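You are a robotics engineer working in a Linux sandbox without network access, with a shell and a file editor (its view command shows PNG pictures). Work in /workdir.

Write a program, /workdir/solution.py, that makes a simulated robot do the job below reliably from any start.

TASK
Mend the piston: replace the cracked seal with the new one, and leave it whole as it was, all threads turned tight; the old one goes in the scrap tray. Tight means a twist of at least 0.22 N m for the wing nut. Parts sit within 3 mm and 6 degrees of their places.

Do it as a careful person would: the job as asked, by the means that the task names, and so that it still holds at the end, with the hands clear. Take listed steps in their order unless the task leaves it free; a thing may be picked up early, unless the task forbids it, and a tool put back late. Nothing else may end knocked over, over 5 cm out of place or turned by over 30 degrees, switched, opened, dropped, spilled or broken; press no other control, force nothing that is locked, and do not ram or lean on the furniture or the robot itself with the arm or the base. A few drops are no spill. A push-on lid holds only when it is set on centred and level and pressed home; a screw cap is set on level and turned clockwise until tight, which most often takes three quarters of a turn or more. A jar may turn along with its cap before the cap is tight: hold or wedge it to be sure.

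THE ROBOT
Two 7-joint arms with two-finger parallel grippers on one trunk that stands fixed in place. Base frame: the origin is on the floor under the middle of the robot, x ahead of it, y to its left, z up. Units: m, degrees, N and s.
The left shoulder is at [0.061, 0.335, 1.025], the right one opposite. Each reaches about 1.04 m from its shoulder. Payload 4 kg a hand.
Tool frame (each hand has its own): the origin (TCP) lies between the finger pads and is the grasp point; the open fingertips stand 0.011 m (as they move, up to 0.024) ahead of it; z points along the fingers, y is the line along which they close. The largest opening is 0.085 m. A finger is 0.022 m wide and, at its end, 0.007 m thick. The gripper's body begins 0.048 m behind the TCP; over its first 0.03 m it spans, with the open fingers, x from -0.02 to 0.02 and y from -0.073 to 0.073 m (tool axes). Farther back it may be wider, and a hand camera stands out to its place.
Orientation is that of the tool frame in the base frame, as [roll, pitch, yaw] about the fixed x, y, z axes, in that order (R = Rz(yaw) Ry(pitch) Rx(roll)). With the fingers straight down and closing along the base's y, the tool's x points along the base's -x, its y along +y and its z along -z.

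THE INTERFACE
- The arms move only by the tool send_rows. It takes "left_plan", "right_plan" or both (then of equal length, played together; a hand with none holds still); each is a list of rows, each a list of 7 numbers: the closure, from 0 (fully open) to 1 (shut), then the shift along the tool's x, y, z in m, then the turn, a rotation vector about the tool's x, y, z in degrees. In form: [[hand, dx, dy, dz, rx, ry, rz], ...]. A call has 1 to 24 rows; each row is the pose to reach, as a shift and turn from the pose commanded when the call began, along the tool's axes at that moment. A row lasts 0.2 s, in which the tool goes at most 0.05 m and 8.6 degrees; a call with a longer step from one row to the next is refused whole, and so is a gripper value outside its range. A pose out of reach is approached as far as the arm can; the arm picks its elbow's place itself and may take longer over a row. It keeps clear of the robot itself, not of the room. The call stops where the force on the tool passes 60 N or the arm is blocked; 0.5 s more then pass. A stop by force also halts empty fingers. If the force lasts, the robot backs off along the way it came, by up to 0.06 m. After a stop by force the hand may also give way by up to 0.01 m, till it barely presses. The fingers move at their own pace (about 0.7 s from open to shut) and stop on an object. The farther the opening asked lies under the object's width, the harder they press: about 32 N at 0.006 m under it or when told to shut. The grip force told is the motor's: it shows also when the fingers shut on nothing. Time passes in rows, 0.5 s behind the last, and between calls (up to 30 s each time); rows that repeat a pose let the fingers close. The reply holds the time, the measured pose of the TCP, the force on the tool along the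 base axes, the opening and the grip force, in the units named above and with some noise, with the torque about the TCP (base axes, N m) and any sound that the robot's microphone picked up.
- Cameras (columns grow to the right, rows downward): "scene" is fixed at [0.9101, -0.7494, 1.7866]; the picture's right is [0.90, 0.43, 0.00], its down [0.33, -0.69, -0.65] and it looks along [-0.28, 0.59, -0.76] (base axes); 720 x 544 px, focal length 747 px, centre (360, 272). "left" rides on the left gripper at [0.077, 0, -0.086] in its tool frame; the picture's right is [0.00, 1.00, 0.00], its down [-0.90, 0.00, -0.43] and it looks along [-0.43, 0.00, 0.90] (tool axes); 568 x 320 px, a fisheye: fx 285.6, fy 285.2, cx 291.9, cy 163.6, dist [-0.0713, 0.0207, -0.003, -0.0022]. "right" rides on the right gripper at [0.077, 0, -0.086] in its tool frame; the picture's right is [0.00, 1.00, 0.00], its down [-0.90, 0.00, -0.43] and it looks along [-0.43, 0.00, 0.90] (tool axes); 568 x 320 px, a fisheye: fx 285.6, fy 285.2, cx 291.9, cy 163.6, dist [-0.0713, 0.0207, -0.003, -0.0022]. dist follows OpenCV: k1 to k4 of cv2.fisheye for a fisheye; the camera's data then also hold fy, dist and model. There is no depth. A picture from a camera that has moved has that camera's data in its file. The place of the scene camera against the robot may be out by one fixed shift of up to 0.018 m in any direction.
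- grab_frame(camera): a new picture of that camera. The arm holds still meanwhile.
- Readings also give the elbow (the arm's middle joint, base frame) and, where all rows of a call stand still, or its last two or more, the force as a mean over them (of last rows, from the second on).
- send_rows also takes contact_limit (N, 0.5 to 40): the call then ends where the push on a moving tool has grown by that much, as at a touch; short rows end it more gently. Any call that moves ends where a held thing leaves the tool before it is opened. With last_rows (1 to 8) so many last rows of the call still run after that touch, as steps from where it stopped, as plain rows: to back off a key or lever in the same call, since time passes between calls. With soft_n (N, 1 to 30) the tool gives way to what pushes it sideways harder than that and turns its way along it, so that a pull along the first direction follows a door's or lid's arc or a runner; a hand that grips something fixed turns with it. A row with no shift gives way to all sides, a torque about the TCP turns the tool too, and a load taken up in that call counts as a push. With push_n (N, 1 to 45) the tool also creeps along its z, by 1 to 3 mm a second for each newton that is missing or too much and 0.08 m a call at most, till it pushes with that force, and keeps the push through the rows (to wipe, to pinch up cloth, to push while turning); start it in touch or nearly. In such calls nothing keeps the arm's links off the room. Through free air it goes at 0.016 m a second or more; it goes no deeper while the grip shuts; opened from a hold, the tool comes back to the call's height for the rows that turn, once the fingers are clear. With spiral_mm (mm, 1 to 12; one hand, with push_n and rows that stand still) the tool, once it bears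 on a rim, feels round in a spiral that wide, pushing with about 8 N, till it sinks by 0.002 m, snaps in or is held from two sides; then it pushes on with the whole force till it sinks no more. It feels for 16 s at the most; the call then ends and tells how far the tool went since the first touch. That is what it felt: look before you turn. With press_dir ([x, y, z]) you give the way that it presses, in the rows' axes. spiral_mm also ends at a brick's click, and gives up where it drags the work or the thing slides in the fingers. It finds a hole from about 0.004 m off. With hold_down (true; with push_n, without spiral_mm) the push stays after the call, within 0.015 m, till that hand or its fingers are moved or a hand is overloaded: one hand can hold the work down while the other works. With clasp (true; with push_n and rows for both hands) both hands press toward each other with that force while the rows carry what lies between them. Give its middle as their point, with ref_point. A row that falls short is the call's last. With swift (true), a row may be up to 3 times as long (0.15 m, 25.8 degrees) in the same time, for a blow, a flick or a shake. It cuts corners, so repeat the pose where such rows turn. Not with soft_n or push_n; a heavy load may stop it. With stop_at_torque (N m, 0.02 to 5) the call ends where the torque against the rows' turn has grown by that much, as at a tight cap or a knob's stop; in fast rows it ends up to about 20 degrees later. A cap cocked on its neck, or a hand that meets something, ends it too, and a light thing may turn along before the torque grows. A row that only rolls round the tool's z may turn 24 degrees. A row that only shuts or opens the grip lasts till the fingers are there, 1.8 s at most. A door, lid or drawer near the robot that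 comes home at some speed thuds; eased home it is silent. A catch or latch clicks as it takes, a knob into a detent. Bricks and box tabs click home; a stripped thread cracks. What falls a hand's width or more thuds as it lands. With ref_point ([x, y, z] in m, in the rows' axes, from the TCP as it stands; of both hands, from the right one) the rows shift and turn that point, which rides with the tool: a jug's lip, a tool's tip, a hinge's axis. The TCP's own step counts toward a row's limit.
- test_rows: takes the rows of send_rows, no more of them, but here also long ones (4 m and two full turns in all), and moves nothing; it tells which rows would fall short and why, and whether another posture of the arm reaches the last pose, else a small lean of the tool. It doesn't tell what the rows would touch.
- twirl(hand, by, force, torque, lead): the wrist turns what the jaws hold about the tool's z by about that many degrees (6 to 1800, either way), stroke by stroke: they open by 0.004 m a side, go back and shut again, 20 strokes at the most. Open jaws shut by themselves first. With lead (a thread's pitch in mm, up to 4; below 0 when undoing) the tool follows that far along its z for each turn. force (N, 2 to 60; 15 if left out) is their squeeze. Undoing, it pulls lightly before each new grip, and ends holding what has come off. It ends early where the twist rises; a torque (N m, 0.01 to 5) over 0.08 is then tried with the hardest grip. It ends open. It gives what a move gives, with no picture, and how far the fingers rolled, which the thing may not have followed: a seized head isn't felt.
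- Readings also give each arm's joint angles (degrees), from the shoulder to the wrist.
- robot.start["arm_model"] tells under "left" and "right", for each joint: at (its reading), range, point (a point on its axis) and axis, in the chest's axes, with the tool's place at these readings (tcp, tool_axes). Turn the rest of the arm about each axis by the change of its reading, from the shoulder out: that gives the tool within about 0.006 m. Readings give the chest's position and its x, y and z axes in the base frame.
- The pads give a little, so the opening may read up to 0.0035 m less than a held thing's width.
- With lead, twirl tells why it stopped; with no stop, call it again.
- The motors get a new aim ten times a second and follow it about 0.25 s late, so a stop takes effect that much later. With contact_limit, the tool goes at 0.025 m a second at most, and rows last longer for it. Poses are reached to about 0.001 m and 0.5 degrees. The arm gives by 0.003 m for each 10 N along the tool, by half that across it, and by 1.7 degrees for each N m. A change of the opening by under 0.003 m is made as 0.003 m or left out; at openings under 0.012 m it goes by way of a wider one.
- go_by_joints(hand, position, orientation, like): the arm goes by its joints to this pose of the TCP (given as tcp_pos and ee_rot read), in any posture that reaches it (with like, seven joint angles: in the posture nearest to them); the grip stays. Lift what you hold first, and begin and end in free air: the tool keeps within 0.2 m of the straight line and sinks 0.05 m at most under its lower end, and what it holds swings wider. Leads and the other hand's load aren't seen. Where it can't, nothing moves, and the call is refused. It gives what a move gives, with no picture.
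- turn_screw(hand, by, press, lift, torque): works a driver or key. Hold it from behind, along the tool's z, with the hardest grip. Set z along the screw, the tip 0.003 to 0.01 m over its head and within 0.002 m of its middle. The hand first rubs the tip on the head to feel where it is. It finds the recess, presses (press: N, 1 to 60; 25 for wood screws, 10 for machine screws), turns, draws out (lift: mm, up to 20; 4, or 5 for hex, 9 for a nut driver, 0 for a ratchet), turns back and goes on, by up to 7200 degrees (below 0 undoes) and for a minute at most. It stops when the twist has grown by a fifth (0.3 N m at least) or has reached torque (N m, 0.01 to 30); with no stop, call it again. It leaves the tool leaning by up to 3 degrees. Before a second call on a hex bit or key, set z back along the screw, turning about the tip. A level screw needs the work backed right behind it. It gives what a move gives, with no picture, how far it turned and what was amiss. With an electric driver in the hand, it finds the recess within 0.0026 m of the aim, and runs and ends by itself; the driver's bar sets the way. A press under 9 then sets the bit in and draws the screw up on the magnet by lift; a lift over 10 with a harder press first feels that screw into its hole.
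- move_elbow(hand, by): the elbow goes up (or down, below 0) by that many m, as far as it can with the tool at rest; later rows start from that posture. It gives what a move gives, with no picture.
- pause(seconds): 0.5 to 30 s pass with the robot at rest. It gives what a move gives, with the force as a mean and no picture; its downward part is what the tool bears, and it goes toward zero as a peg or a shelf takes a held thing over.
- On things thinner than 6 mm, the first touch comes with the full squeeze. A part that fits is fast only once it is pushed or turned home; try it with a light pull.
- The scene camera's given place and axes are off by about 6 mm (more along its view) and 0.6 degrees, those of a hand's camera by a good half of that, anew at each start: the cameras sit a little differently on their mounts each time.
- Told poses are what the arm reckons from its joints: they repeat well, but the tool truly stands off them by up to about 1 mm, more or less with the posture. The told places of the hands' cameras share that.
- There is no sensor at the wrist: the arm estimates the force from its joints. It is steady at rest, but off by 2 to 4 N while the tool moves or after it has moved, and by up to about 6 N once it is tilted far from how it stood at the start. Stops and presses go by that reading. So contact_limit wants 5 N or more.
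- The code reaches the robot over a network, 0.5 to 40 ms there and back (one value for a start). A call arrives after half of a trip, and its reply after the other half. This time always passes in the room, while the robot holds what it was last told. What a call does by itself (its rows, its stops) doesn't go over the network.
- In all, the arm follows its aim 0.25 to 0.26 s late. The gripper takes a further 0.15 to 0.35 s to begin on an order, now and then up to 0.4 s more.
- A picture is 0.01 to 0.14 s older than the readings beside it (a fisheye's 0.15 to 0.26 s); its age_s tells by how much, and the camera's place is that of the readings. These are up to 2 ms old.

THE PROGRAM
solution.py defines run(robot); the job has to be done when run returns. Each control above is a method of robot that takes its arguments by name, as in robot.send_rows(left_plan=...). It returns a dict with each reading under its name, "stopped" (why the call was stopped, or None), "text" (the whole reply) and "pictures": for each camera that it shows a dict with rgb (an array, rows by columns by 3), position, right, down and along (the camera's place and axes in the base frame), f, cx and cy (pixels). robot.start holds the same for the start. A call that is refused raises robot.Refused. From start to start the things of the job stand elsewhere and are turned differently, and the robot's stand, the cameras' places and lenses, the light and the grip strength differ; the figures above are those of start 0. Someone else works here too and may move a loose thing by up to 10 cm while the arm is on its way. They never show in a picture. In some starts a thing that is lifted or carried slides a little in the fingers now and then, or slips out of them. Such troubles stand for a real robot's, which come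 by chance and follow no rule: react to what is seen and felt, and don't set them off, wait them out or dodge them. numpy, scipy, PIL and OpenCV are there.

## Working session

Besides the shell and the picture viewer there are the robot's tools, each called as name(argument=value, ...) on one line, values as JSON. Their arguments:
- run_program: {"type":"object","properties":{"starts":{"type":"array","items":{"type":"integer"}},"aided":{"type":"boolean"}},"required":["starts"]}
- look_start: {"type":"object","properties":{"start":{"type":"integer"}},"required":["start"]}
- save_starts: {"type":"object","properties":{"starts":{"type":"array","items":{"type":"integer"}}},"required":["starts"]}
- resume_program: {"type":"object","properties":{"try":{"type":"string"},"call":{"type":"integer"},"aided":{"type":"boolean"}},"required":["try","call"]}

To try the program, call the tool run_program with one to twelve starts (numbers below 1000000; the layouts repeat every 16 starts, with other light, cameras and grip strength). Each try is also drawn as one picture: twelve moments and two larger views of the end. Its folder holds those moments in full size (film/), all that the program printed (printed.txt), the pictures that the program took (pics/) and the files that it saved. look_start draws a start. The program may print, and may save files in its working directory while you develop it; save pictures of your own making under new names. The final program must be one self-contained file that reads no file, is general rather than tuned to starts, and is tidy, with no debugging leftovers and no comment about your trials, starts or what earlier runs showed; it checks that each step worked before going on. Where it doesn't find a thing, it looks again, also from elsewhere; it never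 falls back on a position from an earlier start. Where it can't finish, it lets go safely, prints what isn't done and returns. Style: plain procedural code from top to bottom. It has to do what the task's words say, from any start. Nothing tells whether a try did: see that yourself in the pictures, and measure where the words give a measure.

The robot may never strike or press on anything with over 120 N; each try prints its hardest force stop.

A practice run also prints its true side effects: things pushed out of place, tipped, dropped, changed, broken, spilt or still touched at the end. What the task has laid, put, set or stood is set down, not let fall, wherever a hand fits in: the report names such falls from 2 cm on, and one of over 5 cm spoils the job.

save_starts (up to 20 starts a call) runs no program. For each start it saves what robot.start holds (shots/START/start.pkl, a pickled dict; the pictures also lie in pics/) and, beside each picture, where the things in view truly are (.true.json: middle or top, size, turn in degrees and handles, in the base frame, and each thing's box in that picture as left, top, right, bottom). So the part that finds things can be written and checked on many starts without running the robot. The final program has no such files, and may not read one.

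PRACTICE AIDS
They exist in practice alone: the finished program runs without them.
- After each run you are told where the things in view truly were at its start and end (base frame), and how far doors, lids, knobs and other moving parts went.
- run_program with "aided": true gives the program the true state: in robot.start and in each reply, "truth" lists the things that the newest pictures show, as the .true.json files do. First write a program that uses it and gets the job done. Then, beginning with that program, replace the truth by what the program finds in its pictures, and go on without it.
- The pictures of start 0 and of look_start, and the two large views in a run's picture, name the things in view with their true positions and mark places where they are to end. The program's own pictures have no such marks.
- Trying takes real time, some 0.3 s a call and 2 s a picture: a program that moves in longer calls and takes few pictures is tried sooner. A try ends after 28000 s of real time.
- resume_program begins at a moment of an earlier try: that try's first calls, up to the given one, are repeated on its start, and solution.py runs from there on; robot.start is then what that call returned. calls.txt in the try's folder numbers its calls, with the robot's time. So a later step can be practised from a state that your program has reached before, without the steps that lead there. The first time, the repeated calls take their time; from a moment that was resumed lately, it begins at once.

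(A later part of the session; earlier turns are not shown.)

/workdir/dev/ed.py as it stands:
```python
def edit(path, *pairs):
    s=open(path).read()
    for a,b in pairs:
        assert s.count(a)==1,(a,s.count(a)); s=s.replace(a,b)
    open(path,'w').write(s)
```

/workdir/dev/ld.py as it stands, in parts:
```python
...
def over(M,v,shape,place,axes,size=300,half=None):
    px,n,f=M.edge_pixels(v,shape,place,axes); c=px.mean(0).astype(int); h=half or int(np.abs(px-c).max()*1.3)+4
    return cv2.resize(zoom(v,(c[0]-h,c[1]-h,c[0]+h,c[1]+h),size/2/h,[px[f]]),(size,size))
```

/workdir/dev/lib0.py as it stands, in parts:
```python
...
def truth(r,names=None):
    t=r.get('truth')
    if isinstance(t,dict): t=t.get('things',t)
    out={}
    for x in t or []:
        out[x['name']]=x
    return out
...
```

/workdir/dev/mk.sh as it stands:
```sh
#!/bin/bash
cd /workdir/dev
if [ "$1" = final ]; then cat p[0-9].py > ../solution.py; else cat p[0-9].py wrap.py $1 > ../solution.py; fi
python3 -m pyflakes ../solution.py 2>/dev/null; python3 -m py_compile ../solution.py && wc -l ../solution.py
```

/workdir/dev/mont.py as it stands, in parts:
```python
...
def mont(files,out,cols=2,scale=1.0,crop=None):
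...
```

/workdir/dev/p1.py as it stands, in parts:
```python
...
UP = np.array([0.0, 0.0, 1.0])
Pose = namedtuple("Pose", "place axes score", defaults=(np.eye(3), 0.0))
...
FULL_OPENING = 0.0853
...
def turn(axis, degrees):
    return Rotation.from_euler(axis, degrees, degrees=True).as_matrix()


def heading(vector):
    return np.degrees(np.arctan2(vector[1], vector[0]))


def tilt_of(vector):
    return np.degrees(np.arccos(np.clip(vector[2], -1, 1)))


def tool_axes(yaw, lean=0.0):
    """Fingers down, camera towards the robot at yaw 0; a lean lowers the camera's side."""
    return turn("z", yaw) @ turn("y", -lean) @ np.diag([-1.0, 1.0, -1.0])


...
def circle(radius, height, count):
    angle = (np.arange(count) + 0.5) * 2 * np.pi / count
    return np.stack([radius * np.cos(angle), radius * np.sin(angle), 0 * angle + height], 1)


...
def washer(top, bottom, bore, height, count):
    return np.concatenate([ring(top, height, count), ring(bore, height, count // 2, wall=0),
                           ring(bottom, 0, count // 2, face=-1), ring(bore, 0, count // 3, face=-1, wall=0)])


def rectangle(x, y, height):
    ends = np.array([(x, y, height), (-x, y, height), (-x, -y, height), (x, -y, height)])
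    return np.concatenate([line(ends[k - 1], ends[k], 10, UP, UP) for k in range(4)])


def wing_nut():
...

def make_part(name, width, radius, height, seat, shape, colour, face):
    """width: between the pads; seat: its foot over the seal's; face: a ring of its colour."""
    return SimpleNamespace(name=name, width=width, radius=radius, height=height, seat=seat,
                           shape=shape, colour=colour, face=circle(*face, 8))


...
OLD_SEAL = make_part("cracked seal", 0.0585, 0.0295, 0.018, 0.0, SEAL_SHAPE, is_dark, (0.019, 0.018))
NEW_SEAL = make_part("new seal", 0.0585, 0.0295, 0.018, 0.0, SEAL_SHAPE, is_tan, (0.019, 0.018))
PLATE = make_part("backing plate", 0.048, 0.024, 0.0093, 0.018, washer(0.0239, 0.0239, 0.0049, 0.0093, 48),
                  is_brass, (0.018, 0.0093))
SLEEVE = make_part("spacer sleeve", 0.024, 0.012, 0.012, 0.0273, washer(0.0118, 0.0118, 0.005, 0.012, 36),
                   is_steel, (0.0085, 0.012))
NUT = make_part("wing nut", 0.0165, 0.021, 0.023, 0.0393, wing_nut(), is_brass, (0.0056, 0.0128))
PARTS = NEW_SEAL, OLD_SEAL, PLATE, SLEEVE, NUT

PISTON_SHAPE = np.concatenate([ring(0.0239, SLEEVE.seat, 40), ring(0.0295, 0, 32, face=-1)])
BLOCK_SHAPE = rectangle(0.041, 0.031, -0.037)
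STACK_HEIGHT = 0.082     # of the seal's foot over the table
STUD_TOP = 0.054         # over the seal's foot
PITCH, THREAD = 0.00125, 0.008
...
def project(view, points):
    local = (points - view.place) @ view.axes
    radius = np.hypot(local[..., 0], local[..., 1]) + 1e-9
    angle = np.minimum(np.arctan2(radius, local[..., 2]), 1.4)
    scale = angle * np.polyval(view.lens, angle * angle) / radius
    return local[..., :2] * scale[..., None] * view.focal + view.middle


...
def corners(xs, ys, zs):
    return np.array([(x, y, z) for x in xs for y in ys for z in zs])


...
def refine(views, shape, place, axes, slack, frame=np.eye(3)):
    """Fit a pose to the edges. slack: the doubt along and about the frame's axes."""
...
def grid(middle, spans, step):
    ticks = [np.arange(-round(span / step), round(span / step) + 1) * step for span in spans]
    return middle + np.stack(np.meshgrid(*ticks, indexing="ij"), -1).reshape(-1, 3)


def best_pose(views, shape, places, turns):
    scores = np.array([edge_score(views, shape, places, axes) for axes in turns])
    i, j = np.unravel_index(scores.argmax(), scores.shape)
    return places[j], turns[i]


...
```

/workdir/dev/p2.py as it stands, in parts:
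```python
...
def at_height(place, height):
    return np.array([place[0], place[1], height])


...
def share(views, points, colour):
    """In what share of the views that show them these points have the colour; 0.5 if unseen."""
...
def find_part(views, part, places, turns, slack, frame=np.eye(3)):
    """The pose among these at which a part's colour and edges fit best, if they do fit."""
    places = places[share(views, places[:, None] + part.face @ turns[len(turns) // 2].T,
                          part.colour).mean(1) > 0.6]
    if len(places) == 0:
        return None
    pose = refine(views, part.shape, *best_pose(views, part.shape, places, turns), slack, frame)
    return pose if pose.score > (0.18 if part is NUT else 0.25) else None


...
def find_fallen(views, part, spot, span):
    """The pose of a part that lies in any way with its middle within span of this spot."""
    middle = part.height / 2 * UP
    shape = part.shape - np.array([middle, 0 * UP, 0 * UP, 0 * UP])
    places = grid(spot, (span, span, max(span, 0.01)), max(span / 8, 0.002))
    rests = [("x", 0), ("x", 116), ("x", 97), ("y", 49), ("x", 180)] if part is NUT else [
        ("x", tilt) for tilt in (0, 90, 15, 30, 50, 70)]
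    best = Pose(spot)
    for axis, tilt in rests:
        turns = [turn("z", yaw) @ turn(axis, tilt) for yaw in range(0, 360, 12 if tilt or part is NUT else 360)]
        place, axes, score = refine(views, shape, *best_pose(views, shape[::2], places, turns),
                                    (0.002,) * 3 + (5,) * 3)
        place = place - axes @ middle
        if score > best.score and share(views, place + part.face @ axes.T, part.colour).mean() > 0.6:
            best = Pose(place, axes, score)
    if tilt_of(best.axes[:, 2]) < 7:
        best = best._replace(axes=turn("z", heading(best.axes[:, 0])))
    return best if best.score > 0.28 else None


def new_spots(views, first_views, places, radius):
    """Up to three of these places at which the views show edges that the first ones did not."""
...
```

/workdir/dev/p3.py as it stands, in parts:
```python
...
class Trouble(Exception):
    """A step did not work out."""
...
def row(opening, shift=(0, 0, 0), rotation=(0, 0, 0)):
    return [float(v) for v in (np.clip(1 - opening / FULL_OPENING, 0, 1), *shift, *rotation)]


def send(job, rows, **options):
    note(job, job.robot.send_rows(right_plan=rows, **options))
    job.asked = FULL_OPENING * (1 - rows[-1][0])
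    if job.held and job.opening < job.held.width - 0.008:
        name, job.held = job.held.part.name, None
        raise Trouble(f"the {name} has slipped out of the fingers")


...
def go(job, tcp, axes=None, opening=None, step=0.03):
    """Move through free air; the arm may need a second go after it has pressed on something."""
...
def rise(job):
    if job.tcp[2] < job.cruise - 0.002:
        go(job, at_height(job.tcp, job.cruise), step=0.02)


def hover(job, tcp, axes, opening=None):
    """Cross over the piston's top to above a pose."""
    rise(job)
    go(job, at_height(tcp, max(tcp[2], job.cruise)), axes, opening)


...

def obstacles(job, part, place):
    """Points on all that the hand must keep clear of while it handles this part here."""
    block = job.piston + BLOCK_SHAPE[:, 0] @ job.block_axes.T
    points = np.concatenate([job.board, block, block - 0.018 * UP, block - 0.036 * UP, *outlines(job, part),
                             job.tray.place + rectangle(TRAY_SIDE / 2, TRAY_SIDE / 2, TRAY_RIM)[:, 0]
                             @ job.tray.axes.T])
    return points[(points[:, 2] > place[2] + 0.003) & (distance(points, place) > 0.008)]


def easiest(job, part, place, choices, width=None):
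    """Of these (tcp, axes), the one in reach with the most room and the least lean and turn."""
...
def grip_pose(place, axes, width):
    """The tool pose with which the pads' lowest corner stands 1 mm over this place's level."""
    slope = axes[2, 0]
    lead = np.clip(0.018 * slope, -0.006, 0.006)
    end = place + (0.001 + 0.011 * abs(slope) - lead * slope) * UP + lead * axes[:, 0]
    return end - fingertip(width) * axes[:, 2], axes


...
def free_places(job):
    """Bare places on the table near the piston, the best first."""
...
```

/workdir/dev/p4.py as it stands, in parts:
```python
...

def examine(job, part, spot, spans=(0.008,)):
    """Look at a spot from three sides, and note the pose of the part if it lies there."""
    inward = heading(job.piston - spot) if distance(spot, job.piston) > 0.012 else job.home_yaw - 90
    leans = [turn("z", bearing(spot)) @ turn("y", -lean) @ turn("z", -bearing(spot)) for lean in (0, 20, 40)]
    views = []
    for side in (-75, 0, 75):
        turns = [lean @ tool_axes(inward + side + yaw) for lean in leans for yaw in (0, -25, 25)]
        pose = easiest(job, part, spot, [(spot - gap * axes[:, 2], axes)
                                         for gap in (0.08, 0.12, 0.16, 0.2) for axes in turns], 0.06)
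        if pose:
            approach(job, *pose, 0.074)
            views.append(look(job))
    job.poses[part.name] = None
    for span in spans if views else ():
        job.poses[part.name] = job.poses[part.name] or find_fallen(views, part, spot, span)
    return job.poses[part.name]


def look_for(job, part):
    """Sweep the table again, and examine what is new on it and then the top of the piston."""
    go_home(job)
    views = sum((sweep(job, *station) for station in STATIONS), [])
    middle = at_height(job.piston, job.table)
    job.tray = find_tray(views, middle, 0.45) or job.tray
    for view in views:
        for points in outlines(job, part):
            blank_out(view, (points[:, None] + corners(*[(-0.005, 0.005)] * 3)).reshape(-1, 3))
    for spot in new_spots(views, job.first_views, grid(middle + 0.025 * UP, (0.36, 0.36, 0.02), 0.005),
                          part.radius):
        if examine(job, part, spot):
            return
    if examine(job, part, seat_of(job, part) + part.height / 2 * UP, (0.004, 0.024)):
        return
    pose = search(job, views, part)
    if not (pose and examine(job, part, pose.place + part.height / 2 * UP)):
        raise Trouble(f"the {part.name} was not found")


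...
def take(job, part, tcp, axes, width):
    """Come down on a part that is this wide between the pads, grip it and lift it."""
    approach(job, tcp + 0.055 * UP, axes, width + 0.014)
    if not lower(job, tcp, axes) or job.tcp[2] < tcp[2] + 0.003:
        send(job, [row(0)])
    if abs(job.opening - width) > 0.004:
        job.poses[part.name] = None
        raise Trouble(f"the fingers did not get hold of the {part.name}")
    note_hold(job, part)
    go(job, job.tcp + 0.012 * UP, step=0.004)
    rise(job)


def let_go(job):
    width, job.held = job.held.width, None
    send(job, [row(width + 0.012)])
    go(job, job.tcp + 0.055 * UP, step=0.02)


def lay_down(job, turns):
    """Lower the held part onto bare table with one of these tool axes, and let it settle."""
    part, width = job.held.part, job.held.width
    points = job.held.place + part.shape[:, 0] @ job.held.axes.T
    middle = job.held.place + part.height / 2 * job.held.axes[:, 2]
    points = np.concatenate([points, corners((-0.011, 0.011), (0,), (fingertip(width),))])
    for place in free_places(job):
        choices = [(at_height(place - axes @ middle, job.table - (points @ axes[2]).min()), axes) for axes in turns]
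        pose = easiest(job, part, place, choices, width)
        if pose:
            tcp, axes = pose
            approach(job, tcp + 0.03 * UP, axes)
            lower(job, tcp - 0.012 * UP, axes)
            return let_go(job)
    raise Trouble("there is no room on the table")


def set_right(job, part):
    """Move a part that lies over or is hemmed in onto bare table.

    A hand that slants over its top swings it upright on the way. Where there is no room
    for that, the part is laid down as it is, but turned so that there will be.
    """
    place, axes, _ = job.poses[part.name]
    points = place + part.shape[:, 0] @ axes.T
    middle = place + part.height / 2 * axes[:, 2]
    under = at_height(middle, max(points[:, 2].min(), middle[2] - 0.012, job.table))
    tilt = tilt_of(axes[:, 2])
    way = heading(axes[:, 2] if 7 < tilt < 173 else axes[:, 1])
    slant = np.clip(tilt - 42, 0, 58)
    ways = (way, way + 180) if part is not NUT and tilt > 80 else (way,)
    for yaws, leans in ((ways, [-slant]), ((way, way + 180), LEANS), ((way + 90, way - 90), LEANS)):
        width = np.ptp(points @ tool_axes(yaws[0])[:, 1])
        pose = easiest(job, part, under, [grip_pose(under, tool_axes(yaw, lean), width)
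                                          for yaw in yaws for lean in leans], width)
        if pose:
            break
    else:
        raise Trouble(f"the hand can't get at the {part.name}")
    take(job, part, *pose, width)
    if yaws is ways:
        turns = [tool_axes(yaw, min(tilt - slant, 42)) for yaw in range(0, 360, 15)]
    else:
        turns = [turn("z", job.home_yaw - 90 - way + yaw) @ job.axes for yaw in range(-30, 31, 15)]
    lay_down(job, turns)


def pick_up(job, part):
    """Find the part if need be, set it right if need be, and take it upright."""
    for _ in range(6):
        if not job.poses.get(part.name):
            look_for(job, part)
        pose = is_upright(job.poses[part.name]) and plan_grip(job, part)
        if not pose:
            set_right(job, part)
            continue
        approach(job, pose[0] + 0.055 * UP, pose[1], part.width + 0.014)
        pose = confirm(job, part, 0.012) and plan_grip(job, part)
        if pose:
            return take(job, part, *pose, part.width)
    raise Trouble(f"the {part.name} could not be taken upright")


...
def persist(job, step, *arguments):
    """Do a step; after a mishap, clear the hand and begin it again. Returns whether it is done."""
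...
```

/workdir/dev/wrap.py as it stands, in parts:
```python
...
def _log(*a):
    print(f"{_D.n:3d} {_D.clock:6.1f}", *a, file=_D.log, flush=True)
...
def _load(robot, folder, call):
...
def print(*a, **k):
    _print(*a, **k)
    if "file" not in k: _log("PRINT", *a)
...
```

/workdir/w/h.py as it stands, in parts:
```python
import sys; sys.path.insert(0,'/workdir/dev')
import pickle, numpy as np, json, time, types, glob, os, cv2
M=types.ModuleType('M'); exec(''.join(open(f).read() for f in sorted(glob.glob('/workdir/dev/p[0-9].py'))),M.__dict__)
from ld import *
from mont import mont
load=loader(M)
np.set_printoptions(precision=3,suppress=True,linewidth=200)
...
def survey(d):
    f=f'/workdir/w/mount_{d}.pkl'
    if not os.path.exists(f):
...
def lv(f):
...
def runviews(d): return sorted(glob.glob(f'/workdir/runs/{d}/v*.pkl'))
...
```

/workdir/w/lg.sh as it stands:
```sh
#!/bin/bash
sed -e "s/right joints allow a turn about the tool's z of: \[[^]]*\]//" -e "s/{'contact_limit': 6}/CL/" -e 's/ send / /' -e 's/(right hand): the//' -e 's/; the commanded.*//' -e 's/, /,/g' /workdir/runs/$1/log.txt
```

```bash
cd /workdir/w; cat ../dev/ld.py ../dev/mont.py; cat > a1.py <<'EOF'
from h import *
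d='020_start42'
ims=[]
for n in (41,47,52,324,329,335):
    f=f'/workdir/runs/{d}/v{n:03d}.pkl'
    v=lv(f); t=v.truth['wing nut']
    c=M.project(v,np.array(t['centre']))
    x,y=int(c[0]),int(c[1])
    im=np.pad(v.rgb,((80,80),(80,80),(0,0)))[y+30:y+130,x+30:x+130].astype(np.uint8)
    ims.append(cv2.resize(im,None,fx=4,fy=4,interpolation=cv2.INTER_CUBIC)); print(n,t)
im=np.vstack([np.hstack(ims[:3]),np.hstack(ims[3:])])
cv2.imwrite('o.png',im[...,::-1])
EOF
python3 a1.py | cut -c1-330
```

```text
import pickle, numpy as np, cv2
from scipy.spatial.transform import Rotation as Rot
def loader(M):
    def load(f,mount=np.zeros(6)):
        r=pickle.load(open(f,'rb')); a=r['arm']
        v=M.make_view(r['pictures']['right'],np.array(a['right_tcp_pos']),Rot.from_euler('xyz',a['right_ee_rot'],degrees=True).as_matrix(),a['right_width'],mount)
        v.truth={x['name']:x for x in r.get('truth',[])}; return v
    return load
def foot(t): return np.array([*t['centre'][:2],t['foot_top_z'][0]])
def zoom(v,box,s,pts=(),gamma=1):
    x0,y0,x1,y1=box; big=cv2.copyMakeBorder(v.rgb.astype(np.uint8),200,200,200,200,cv2.BORDER_CONSTANT)
    im=cv2.resize(big[y0+200:y1+200,x0+200:x1+200],None,fx=s,fy=s,interpolation=cv2.INTER_CUBIC)
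    if gamma!=1: im=(255*(im/255.)**gamma).astype(np.uint8)
    cols=[(255,0,0),(0,255,0),(0,128,255),(255,0,255),(0,255,255)]
    for k,p in enumerate(pts):
        for u in np.reshape(p,(-1,2)):
            cv2.circle(im,(int(round(((u[0]-x0+.5)*s-.5)*16)),int(round(((u[1]-y0+.5)*s-.5)*16))),14,cols[k%5],-1,cv2.LINE_AA,4)
    return im
def over(M,v,shape,place,axes,size=300,half=None):
    px,n,f=M.edge_pixels(v,shape,place,axes); c=px.mean(0).astype(int); h=half or int(np.abs(px-c).max()*1.3)+4
    return cv2.resize(zoom(v,(c[0]-h,c[1]-h,c[0]+h,c[1]+h),size/2/h,[px[f]]),(size,size))
import sys
from PIL import Image
def mont(files,out,cols=2,scale=1.0,crop=None):
    ims=[Image.open(f).convert('RGB') if isinstance(f,str) else Image.fromarray(f) for f in files]
    if crop: ims=[i.crop(crop) for i in ims]
    ims=[i.resize((int(i.width*scale),int(i.height*scale)),Image.LANCZOS) for i in ims]
    w=max(i.width for i in ims);h=max(i.height for i in ims)
    rows=(len(ims)+cols-1)//cols
    m=Image.new('RGB',(w*cols,h*rows))
    for k,i in enumerate(ims): m.paste(i,((k%cols)*w,(k//cols)*h))
    m.save(out)
if __name__=='__main__':
    mont(sys.argv[4:],sys.argv[1],int(sys.argv[2]),float(sys.argv[3]))
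41 {'name': 'wing nut', 'centre': [0.65, -0.152, 0.728], 'size': [0.042, 0.018, 0.023], 'yaw': -88.0, 'tilt': 96, 'foot_top_z': [0.713, 0.742]}
47 {'name': 'wing nut', 'centre': [0.65, -0.152, 0.728], 'size': [0.042, 0.018, 0.023], 'yaw': -88.0, 'tilt': 96, 'foot_top_z': [0.713, 0.742]}
52 {'name': 'wing nut', 'centre': [0.65, -0.152, 0.728], 'size': [0.042, 0.018, 0.023], 'yaw': -88.0, 'tilt': 96, 'foot_top_z': [0.713, 0.742]}
324 {'name': 'wing nut', 'centre': [0.597, -0.135, 0.728], 'size': [0.042, 0.018, 0.023], 'yaw': 175.0, 'tilt': 96, 'foot_top_z': [0.713, 0.742]}
329 {'name': 'wing nut', 'centre': [0.597, -0.135, 0.728], 'size': [0.042, 0.018, 0.023], 'yaw': 175.0, 'tilt': 96, 'foot_top_z': [0.713, 0.742]}
335 {'name': 'wing nut', 'centre': [0.597, -0.135, 0.728], 'size': [0.042, 0.018, 0.023], 'yaw': 175.0, 'tilt': 96, 'foot_top_z': [0.713, 0.742]}
```

View /workdir/w/o.png

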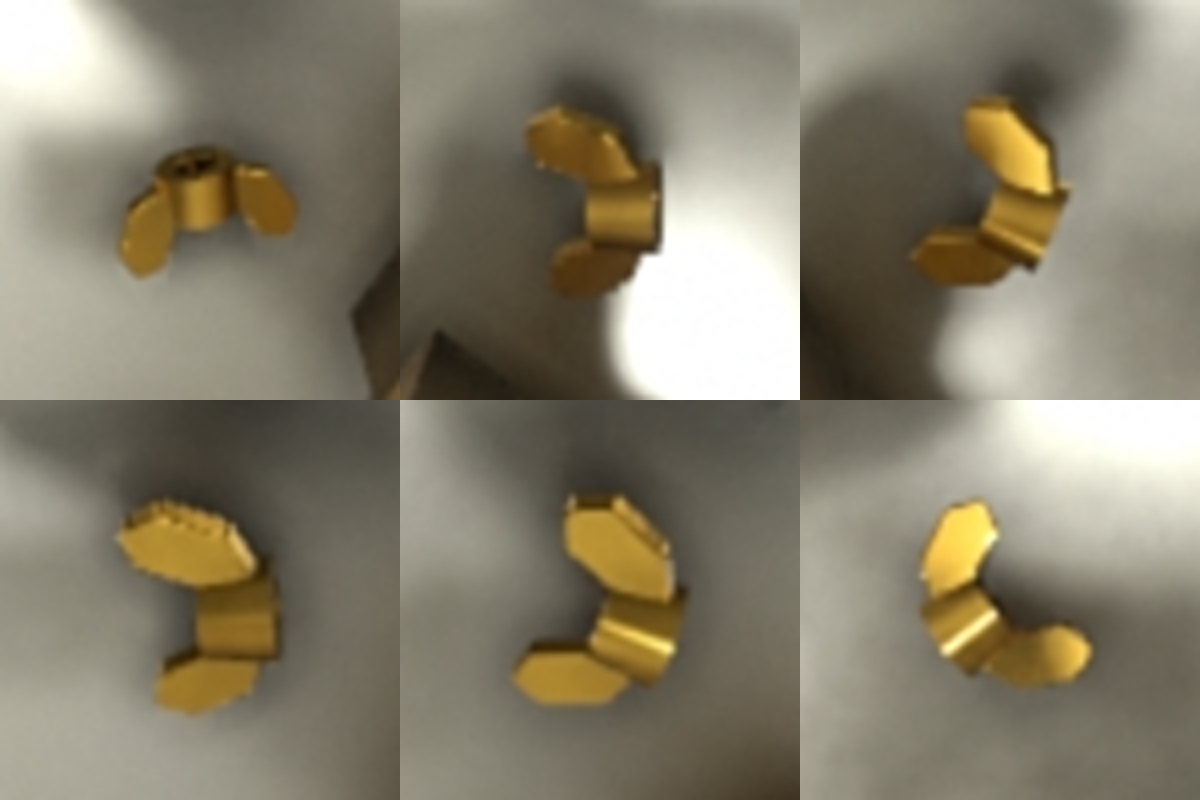

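```bash
cd /workdir/w; cat > a2.py <<'EOF'
from h import *
d='020_start42'
part=M.NUT
def dbg(views,spot,span=0.008):
    middle = part.height / 2 * M.UP
    shape = part.shape - np.array([middle, 0 * M.UP, 0 * M.UP, 0 * M.UP])
    places = M.grid(spot, (span, span, max(span, 0.01)), max(span / 8, 0.002))
    t=views[-1].truth['wing nut']
    for axis,tilt in [("x", 0), ("x", 116), ("x", 97), ("y", 49), ("x", 180)]:
        turns = [M.turn("z", yaw) @ M.turn(axis, tilt) for yaw in range(0, 360, 12)]
        p=M.refine(views, shape, *M.best_pose(views, shape[::2], places, turns),(0.002,) * 3 + (5,) * 3)
        place = p.place - p.axes @ middle
        print(axis,tilt,'err',(p.place-t['centre'])*1000,'tilt',round(M.tilt_of(p.axes[:,2])),'yaw',round(M.heading(p.axes[:,0])),'score %.2f'%p.score,'col %.2f'%M.share(views, place + part.face @ p.axes.T, part.colour).mean())
    return p
for ns,spot in (((41,47,52),[637.4,-154.8,750.4]),((205+1,212,217),[662.4,-139.8,750.4]),((324,329,335),[597.4,-134.8,725.4])):
    fs=[f'/workdir/runs/{d}/v{n:03d}.pkl' for n in ns]
    V=[lv(f) for f in fs]; print(V[-1].truth['wing nut']['centre'],spot)
    dbg(V,np.array(spot)/1000)
EOF
python3 a2.py
```

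```text
[0.65, -0.152, 0.728] [637.4, -154.8, 750.4]
x 0 err [-4.662 -2.463 11.915] tilt 3 yaw 84 score 0.13 col 0.88
x 116 err [-11.622   5.216  28.576] tilt 123 yaw -108 score 0.07 col 0.46
x 97 err [-5.027  5.681 25.847] tilt 99 yaw 59 score 0.15 col 0.18
y 49 err [-10.617   3.065  31.934] tilt 56 yaw -118 score 0.11 col 0.33
x 180 err [-9.652  3.972 28.885] tilt 178 yaw 71 score 0.12 col 0.40
[0.672, -0.139, 0.728] [662.4, -139.8, 750.4]
x 0 err [-3.551 -0.723 31.928] tilt 4 yaw -47 score 0.10 col 0.57
x 116 err [-1.667  1.309 23.01 ] tilt 111 yaw -123 score 0.07 col 0.71
x 97 err [-16.887   3.636  34.636] tilt 101 yaw -62 score 0.11 col 0.00
y 49 err [-3.498  0.973 27.685] tilt 46 yaw -134 score 0.08 col 0.64
x 180 err [-5.474 -1.148 26.436] tilt 174 yaw -169 score 0.05 col 0.49
[0.597, -0.135, 0.728] [597.4, -134.8, 725.4]
x 0 err [3.037 6.343 2.536] tilt 1 yaw 10 score 0.11 col 0.98
x 116 err [ 8.631 -2.136  7.693] tilt 122 yaw -98 score 0.12 col 0.88
x 97 err [ 0.925  1.685 -0.209] tilt 98 yaw -8 score 0.27 col 0.91
y 49 err [2.889 5.943 2.887] tilt 51 yaw 177 score 0.13 col 1.00
x 180 err [2.84  5.842 3.951] tilt 172 yaw 132 score 0.13 col 1.00
```

```bash
cd /workdir/w; cat > a3.py <<'EOF'
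from h import *
d='020_start42'
part=M.NUT
ims=[]
for ns in ((41,47,52),(324,329,335)):
    V=[lv(f'/workdir/runs/{d}/v{n:03d}.pkl') for n in ns]
    t=V[-1].truth['wing nut']; spot=np.array(t['centre'])
    middle = part.height / 2 * M.UP
    shape = part.shape - np.array([middle, 0 * M.UP, 0 * M.UP, 0 * M.UP])
    places = M.grid(spot, (0.003,)*3, 0.001)
    turns=[M.turn('z',y)@M.turn('x',96)@M.turn('z',r) for y in range(0,360,6) for r in (-18,-12,-6,0,6,12,18)]
    p=M.refine(V, shape, *M.best_pose(V, shape[::2], places, turns),(0.002,) * 3 + (5,) * 3)
    print((p.place-spot)*1000,p.score,p.axes[2],M.tilt_of(p.axes[:,2]), 'low',(p.place+shape[:,0]@p.axes.T)[:,2].min())
    ims+=[over(M,v,shape,p.place,p.axes,400) for v in V]
mont(ims,'o.png',3)
EOF
python3 a3.py
```

```text
[0.852 0.075 0.812] 0.33892845577663844 [-0.21   0.974 -0.081] 94.6310168026624 low 0.7209803113265028
[1.246 1.274 1.446] 0.3165543458172094 [-0.22   0.968 -0.123] 97.07392206847238 low 0.7219189825548334
```

View /workdir/w/o.png

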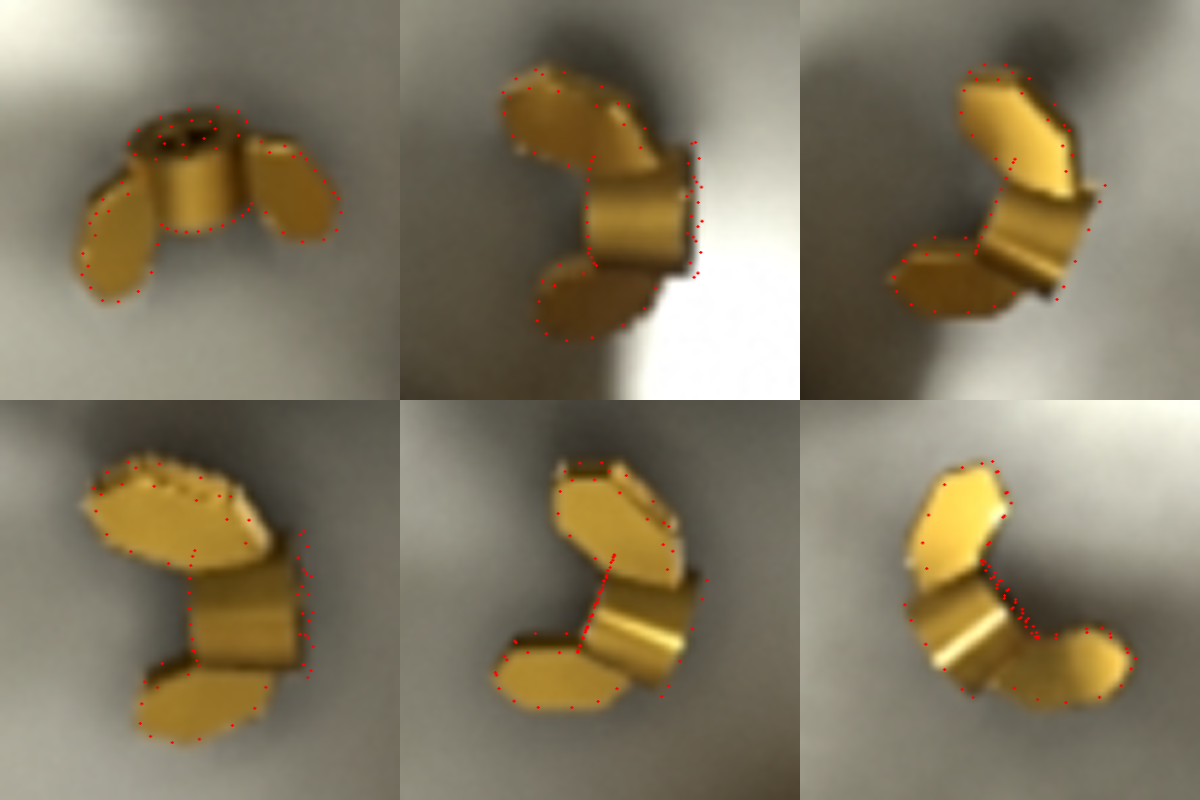

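```bash
cd /workdir/w; cat > a4.py <<'EOF'
from h import *
import itertools
part=M.NUT
sets=[]
def add(V,turns):
    t=V[-1].truth['wing nut']; c=np.array(t['centre'])
    middle = part.height / 2 * M.UP
    shape = part.shape - np.array([middle, 0 * M.UP, 0 * M.UP, 0 * M.UP])
    p=M.refine(V, shape, *M.best_pose(V, shape[::2], M.grid(c,(0.003,)*3,0.001), turns),(0.002,) * 3 + (5,) * 3)
    sets.append((V,p.place-p.axes@middle,p.axes,c))
lie=[M.turn('z',y)@M.turn('x',96)@M.turn('z',r) for y in range(0,360,6) for r in (-12,12)]
up=[M.turn('z',y) for y in range(0,180,4)]
for ns in ((41,47,52),(324,329,335),(152,158,163)): add([lv(f'/workdir/runs/020_start42/v{n:03d}.pkl') for n in ns],lie)
for d in ('017_start37','017_start41','017_start42','017_start44'):
    fs=runviews(d); add([lv(f) for f in fs[10:13]],up)
for d in ('017_start41','017_start44'):
    fs=[f for f in runviews(d) if 243<int(f[-7:-4])<=258]; add([lv(f) for f in fs],up)
def nut(foot,r0,top,r1,dz=0):
    base=M.wing_nut(); n=len(M.washer(0.0071, 0.0088, 0.0042, 0.0128, 24))
    w=M.washer(r1,r0,0.0042,top-foot,24); w[:,0,2]+=foot
    s=np.concatenate([w,base[n:]]); s[:,0,2]+=dz
    return s
for foot,r0,top,r1 in [(0,.0088,.0128,.0071),(.0005,.0088,.0128,.0071),(.001,.0088,.0128,.0071),(.001,.0084,.0128,.0071),(.001,.008,.0128,.0071),(.001,.0084,.0128,.0067),(.001,.0084,.0132,.0071),(.001,.0084,.0124,.0071),(.0015,.0084,.0128,.0071)]:
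    s=nut(foot,r0,top,r1)
    R=[M.refine(V,s,p,a,(0.002,)*3+(3,)*3) for V,p,a,c in sets]
    print(foot,r0,top,r1,np.array([r.score for r in R]).round(2), np.array([(r.place+r.axes[:,2]*.0115-c)[2]*1000 for r,(V,p,a,c) in zip(R,sets)]).round(1))
EOF
python3 a4.py
```

```text
0 0.0088 0.0128 0.0071 [0.34 0.32 0.4  0.35 0.33 0.31 0.33 0.47 0.46] [0.7 1.4 2.2 0.8 0.9 0.9 1.8 0.2 1.8]
0.0005 0.0088 0.0128 0.0071 [0.33 0.31 0.4  0.35 0.33 0.31 0.32 0.46 0.46] [0.8 1.3 2.3 0.8 0.8 0.8 1.7 0.2 1.8]
0.001 0.0088 0.0128 0.0071 [0.32 0.3  0.39 0.35 0.33 0.31 0.32 0.46 0.46] [1.6 1.8 2.1 0.7 0.8 0.7 1.6 0.2 1.8]
0.001 0.0084 0.0128 0.0071 [0.33 0.3  0.4  0.35 0.33 0.3  0.32 0.46 0.46] [1.5 1.6 2.2 0.7 0.7 0.7 1.6 0.3 1.8]
0.001 0.008 0.0128 0.0071 [0.32 0.3  0.4  0.34 0.32 0.3  0.31 0.45 0.46] [1.5 1.5 2.4 0.7 0.8 0.7 1.6 0.2 1.8]
0.001 0.0084 0.0128 0.0067 [0.32 0.31 0.4  0.33 0.31 0.28 0.31 0.45 0.45] [1.8 1.6 2.2 0.9 0.9 0.7 1.6 0.4 2.1]
0.001 0.0084 0.0132 0.0071 [0.34 0.3  0.4  0.34 0.33 0.3  0.31 0.46 0.46] [ 1.1  1.7  1.9  0.4  0.5  0.5  1.4 -0.1  1.6]
0.001 0.0084 0.0124 0.0071 [0.31 0.3  0.4  0.34 0.32 0.31 0.32 0.46 0.46] [1.9 1.5 1.9 1.  0.9 0.9 1.8 0.5 2.1]
0.0015 0.0084 0.0128 0.0071 [0.3  0.29 0.38 0.34 0.32 0.3  0.31 0.45 0.46] [2.4 1.8 1.9 0.7 0.8 0.7 1.6 0.3 1.8]
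```

```bash
cd /workdir/dev; mkdir -p old2; cp p?.py old2/; python3 - <<'EOF'
from ed import edit
edit('p2.py',
('''    return pose if pose.score > (0.18 if part is NUT else 0.25) else None
''','''    return pose if pose.score > part.least_score else None
'''),
('''    rests = [("x", 0), ("x", 116), ("x", 97), ("y", 49), ("x", 180)] if part is NUT else [
        ("x", tilt) for tilt in (0, 90, 15, 30, 50, 70)]
    best = Pose(spot)
    for axis, tilt in rests:
        turns = [turn("z", yaw) @ turn(axis, tilt) for yaw in range(0, 360, 12 if tilt or part is NUT else 360)]
''','''    best = Pose(spot)
    for tilt, roll in NUT_RESTS if part is NUT else RING_RESTS:
        yaws = range(0, 360, 12) if tilt or part is NUT else [0]
        turns = [turn("zxz", (roll, tilt, yaw)) for yaw in yaws]
'''),
('''        if score > best.score and share(views, place + part.face @ axes.T, part.colour).mean() > 0.6:
''','''        inside = place + part.face * (1, 1, 0.5) @ axes.T
        if score > best.score and share(views, inside, part.colour).mean() > 0.6:
'''),
('''    return best if best.score > 0.28 else None
''','''    return best if best.score > part.least_score + 0.03 else None
'''))
edit('p1.py',
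('''    return SimpleNamespace(name=name, width=width, radius=radius, height=height, seat=seat,
                           shape=shape, colour=colour, face=circle(*face, 8))
''','''    return SimpleNamespace(name=name, width=width, radius=radius, height=height, seat=seat,
                           shape=shape, colour=colour, face=circle(*face, 8), least_score=least_score)
'''),
('shape, colour, face):','shape, colour, face, least_score=0.25):'),
('is_brass, (0.0056, 0.0128))\n','is_brass, (0.0056, 0.0128), 0.18)\n'),
('''PARTS = NEW_SEAL, OLD_SEAL, PLATE, SLEEVE, NUT
''','''PARTS = NEW_SEAL, OLD_SEAL, PLATE, SLEEVE, NUT

# How a fallen part may lie: its axis' tilt, and its roll about that axis.
RING_RESTS = (0, 0), (15, 0), (30, 0), (50, 0), (70, 0), (90, 0)
NUT_RESTS = (0, 0), (116, 0), (96, 12), (96, -12), (49, 90), (25, 90), (30, 0), (60, 0)
'''))
edit('p3.py',
('''def obstacles(job, part, place):''','''def ground_under(job, places):
    """These places brought down on the table, or on the block where they lie over it."""
    on_block = (np.abs((places - job.piston) @ job.block_axes)[..., :2] < BLOCK_SHAPE[:, 0, :2].max(0)).all(-1)
    return places * (1, 1, 0) + np.where(on_block, job.piston[2] - BLOCK_TOP, job.table)[..., None] * UP


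def obstacles(job, part, place):'''))
edit('p1.py',
('''BLOCK_SHAPE = rectangle(0.041, 0.031, -0.037)
''','''BLOCK_TOP = 0.037        # under the seal's foot
BLOCK_SHAPE = rectangle(0.041, 0.031, -BLOCK_TOP)
'''))
s=open('p4.py').read()
a=s.index('def set_right'); b=s.index('def pick_up')
s=s[:a]+'''def set_right(job, part):
    """Move a part that lies over or is hemmed in onto bare table.

    A hand that slants over its top swings it upright on the way. Where there is no room
    for that, the part is laid down as it is, but with its top towards the robot.
    """
    place, axes, _ = job.poses[part.name]
    points = place + part.shape[:, 0] @ axes.T
    tilt = tilt_of(axes[:, 2])
    way = heading(axes[:, 2] if tilt > 7 else axes[:, 1])
    leans = range(-56, 41, 8)
    swings = [(yaw, lean) for yaw, swing in ((way, tilt), (way + 180, -tilt)) for lean in leans
              if -78 < lean + swing < 62]
    along = [(way + side, lean) for side in (-90, 90) for lean in leans]
    for grips in (swings, along, [(way + side, lean) for side in (0, 180) for lean in leans]):
        across = points @ tool_axes(way + 90 * (grips is along))[:, 1]
        width = np.ptp(across)
        middle = (points[across < across.min() + 0.0015].mean(0) + points[across > across.max() - 0.0015].mean(0)) / 2
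        under = at_height(middle, max(points[:, 2].min() - 0.003, middle[2] - 0.012, ground_under(job, middle)[2]))
        pose = easiest(job, part, under, [grip_pose(under, tool_axes(*grip), width) for grip in grips], width)
        if pose:
            break
    else:
        raise Trouble(f"the hand can't get at the {part.name}")
    take(job, part, *pose, width)
    if grips is swings:
        top = job.held.axes[:, 2]
        lean = np.clip(np.degrees(np.arctan2(-top[0], -top[2])), -58, 42)
        turns = [tool_axes(yaw, lean) for yaw in range(0, 360, 15)]
    else:
        turns = [turn("z", job.home_yaw + 180 - way - yaw) @ job.axes for yaw in (0, 15, 30, 45)]
    examine(job, part, lay_down(job, turns) + 0.01 * UP)


'''+s[b:]
open('p4.py','w').write(s)
edit('p4.py',
('''            return let_go(job)
    raise Trouble("there is no room on the table")
''','''            let_go(job)
            return place
    raise Trouble("there is no room on the table")
'''),
('''let it settle."""''','''let it settle. Returns where."""'''),
('if abs(job.opening - width) > 0.004:','if not -0.006 < job.opening - width < 0.004:'),
('spans=(0.008,)','spans=(0.012,)'),
('''    for spot in new_spots(views, job.first_views, grid(middle + 0.025 * UP, (0.36, 0.36, 0.02), 0.005),
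                          part.radius):
''','''    places = ground_under(job, grid(middle, (0.36, 0.36, 0), 0.004)) + 0.012 * UP
    for spot in new_spots(views, job.first_views, places, part.radius):
'''))
EOF
cat > t2.py <<'EOF'

_rng = None
def _drop(job, lean, height, yaw=0, off=None, roll=0):
    part = job.held.part
    place = free_places(job)[0] if off is None else job.piston + np.array([*off, 0])
    axes = tool_axes(job.home_yaw + yaw, lean) @ turn('z', roll)
    z = (job.table if off is None else job.piston[2] + STUD_TOP) + height
    tcp = at_height(place, z) - axes @ job.held.place
    hover(job, tcp, axes); go(job, tcp, axes)
    job.held = None
    send(job, [row(FULL_OPENING)] * 4)
    rise(job)
    job.poses[part.name] = None
    _log("DROPPED", part.name)

def _test(robot):
    job = _load(robot, "017_start42", 78)
    _drop(job, -80, 0.06, -160, roll=25)
    print(persist(job, carry, NUT, set_aside))
EOF
./mk.sh t2.py; cd ../w; python3 - <<'EOF'
from h import *
print(M.turn("zxz",(12,96,30))-M.turn('z',30)@M.turn('x',96)@M.turn('z',12))
d='020_start42'
for ns,spot in (((41,47,52),[645.4,-154.8,732.4]),((205+1,212,217),[668.4,-139.8,732.4]),((324,329,335),[597.4,-134.8,732.4])):
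    V=[lv(f'/workdir/runs/{d}/v{n:03d}.pkl') for n in ns]; t=time.time()
    p=M.find_fallen(V,M.NUT,np.array(spot)/1000,0.012); print(p and (p.place+.0115*p.axes[:,2]-V[-1].truth['wing nut']['centre'],p.score,p.axes[2]),time.time()-t)
EOF
```

```text
1308 ../solution.py
[[ 0. -0.  0.]
 [ 0. -0. -0.]
 [-0.  0.  0.]]
(array([0.001, 0.   , 0.001]), np.float64(0.3356858058948422), array([-0.219,  0.974, -0.062])) 39.51281523704529
(array([0.001, 0.001, 0.001]), np.float64(0.35837543544484607), array([-0.273,  0.96 , -0.067])) 28.468754768371582
(array([0.002, 0.001, 0.001]), np.float64(0.3140808815179869), array([-0.21 ,  0.969, -0.131])) 29.244444608688354
```

```bash
cd /workdir/dev; python3 - <<'EOF'
from ed import edit
edit('p2.py',
('''    places = grid(spot, (span, span, max(span, 0.01)), max(span / 8, 0.002))
    best = Pose(spot)
''','''    places = grid(spot, (span, span, max(span, 0.01)), max(span / 8, 0.002))
    core = 0.25 * part.radius * corners((-1, 1), (-1, 1), (-1, 1))
    coloured = share(views, places[:, None] + core, part.colour).mean(1)
    places = places[coloured >= 0.6 * coloured.max()]
    best = Pose(spot)
'''))
EOF
./mk.sh t2.py; cd ../w; python3 - <<'EOF'
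from h import *
d='020_start42'
for ns,spot in (((41,47,52),[645.4,-154.8,732.4]),((205+1,212,217),[668.4,-139.8,732.4]),((324,329,335),[597.4,-134.8,732.4])):
    V=[lv(f'/workdir/runs/{d}/v{n:03d}.pkl') for n in ns]; t=time.time()
    p=M.find_fallen(V,M.NUT,np.array(spot)/1000,0.012); print(p and (p.place+.0115*p.axes[:,2]-V[-1].truth['wing nut']['centre'],p.score,p.axes[2]),time.time()-t)
EOF
nproc
cat > sl.sh <<'EOF'
#!/bin/bash
# short log: events only
/workdir/w/lg.sh $1 | grep -E "PRINT|DROP|find|spots|>> (look_for|set_right|lay_down|examine)|nut height|Error|stopped: " | cut -c1-150
EOF
chmod +x sl.sh
```

```text
1311 ../solution.py
(array([0.001, 0.   , 0.001]), np.float64(0.3356858058948422), array([-0.219,  0.974, -0.062])) 10.742206811904907
(array([0.001, 0.001, 0.001]), np.float64(0.35718035457110164), array([-0.246,  0.967, -0.068])) 10.144719362258911
(array([0.002, 0.001, 0.001]), np.float64(0.3140808815179869), array([-0.21 ,  0.969, -0.131])) 12.33391261100769
2
```

resume_program(try="017_start42", call=78, aided=true)

```text
start 42: the program ran to its end; ended at 762 s after 352 calls; force stops 0; side effects: pp nut is still touched; picture: runs/021_start42/film.png
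truly, at the start (base frame, m): new seal middle [0.741, -0.189, 0.729], turned -144.0 degrees; backing plate middle [0.677, -0.075, 0.825], turned -43.0 degrees; spacer sleeve middle [0.677, -0.075, 0.835], turned -43.0 degrees; wing nut middle [0.677, -0.075, 0.852], turned -43.0 degrees; cracked seal middle [0.677, -0.075, 0.811], turned -43.0 degrees; scrap top [0.503, 0.047, 0.724], turned -43.0 degrees; scrap tray middle [0.503, 0.047, 0.731], turned -43.0 degrees; piston body middle [0.677, -0.075, 0.791], turned -43.0 degrees
truly, at the end (base frame, m): new seal middle [0.741, -0.189, 0.729], turned -144.0 degrees; backing plate middle [0.677, -0.074, 0.825], turned -42.0 degrees; spacer sleeve middle [0.677, -0.074, 0.835], turned -42.0 degrees; wing nut middle [0.666, -0.152, 0.729], turned -95.0 degrees; cracked seal middle [0.677, -0.074, 0.811], turned -42.0 degrees; scrap top [0.503, 0.047, 0.724], turned -43.0 degrees; piston body middle [0.677, -0.075, 0.791], turned -42.0 degrees; scrap tray middle [0.503, 0.047, 0.731], turned -43.0 degrees; piston leaflet middle [0.846, 0.091, 0.853], turned -40.0 degrees
Mishap: the fingers did not get hold of the wing nut.
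Mishap: the fingers did not get hold of the wing nut.
Mishap: the fingers did not get hold of the wing nut.
Mishap: the fingers did not get hold of the wing nut.
Mishap: the fingers did not get hold of the wing nut.
Mishap: the fingers did not get hold of the wing nut.
False
calls 352 clock 761.5 real 706
```

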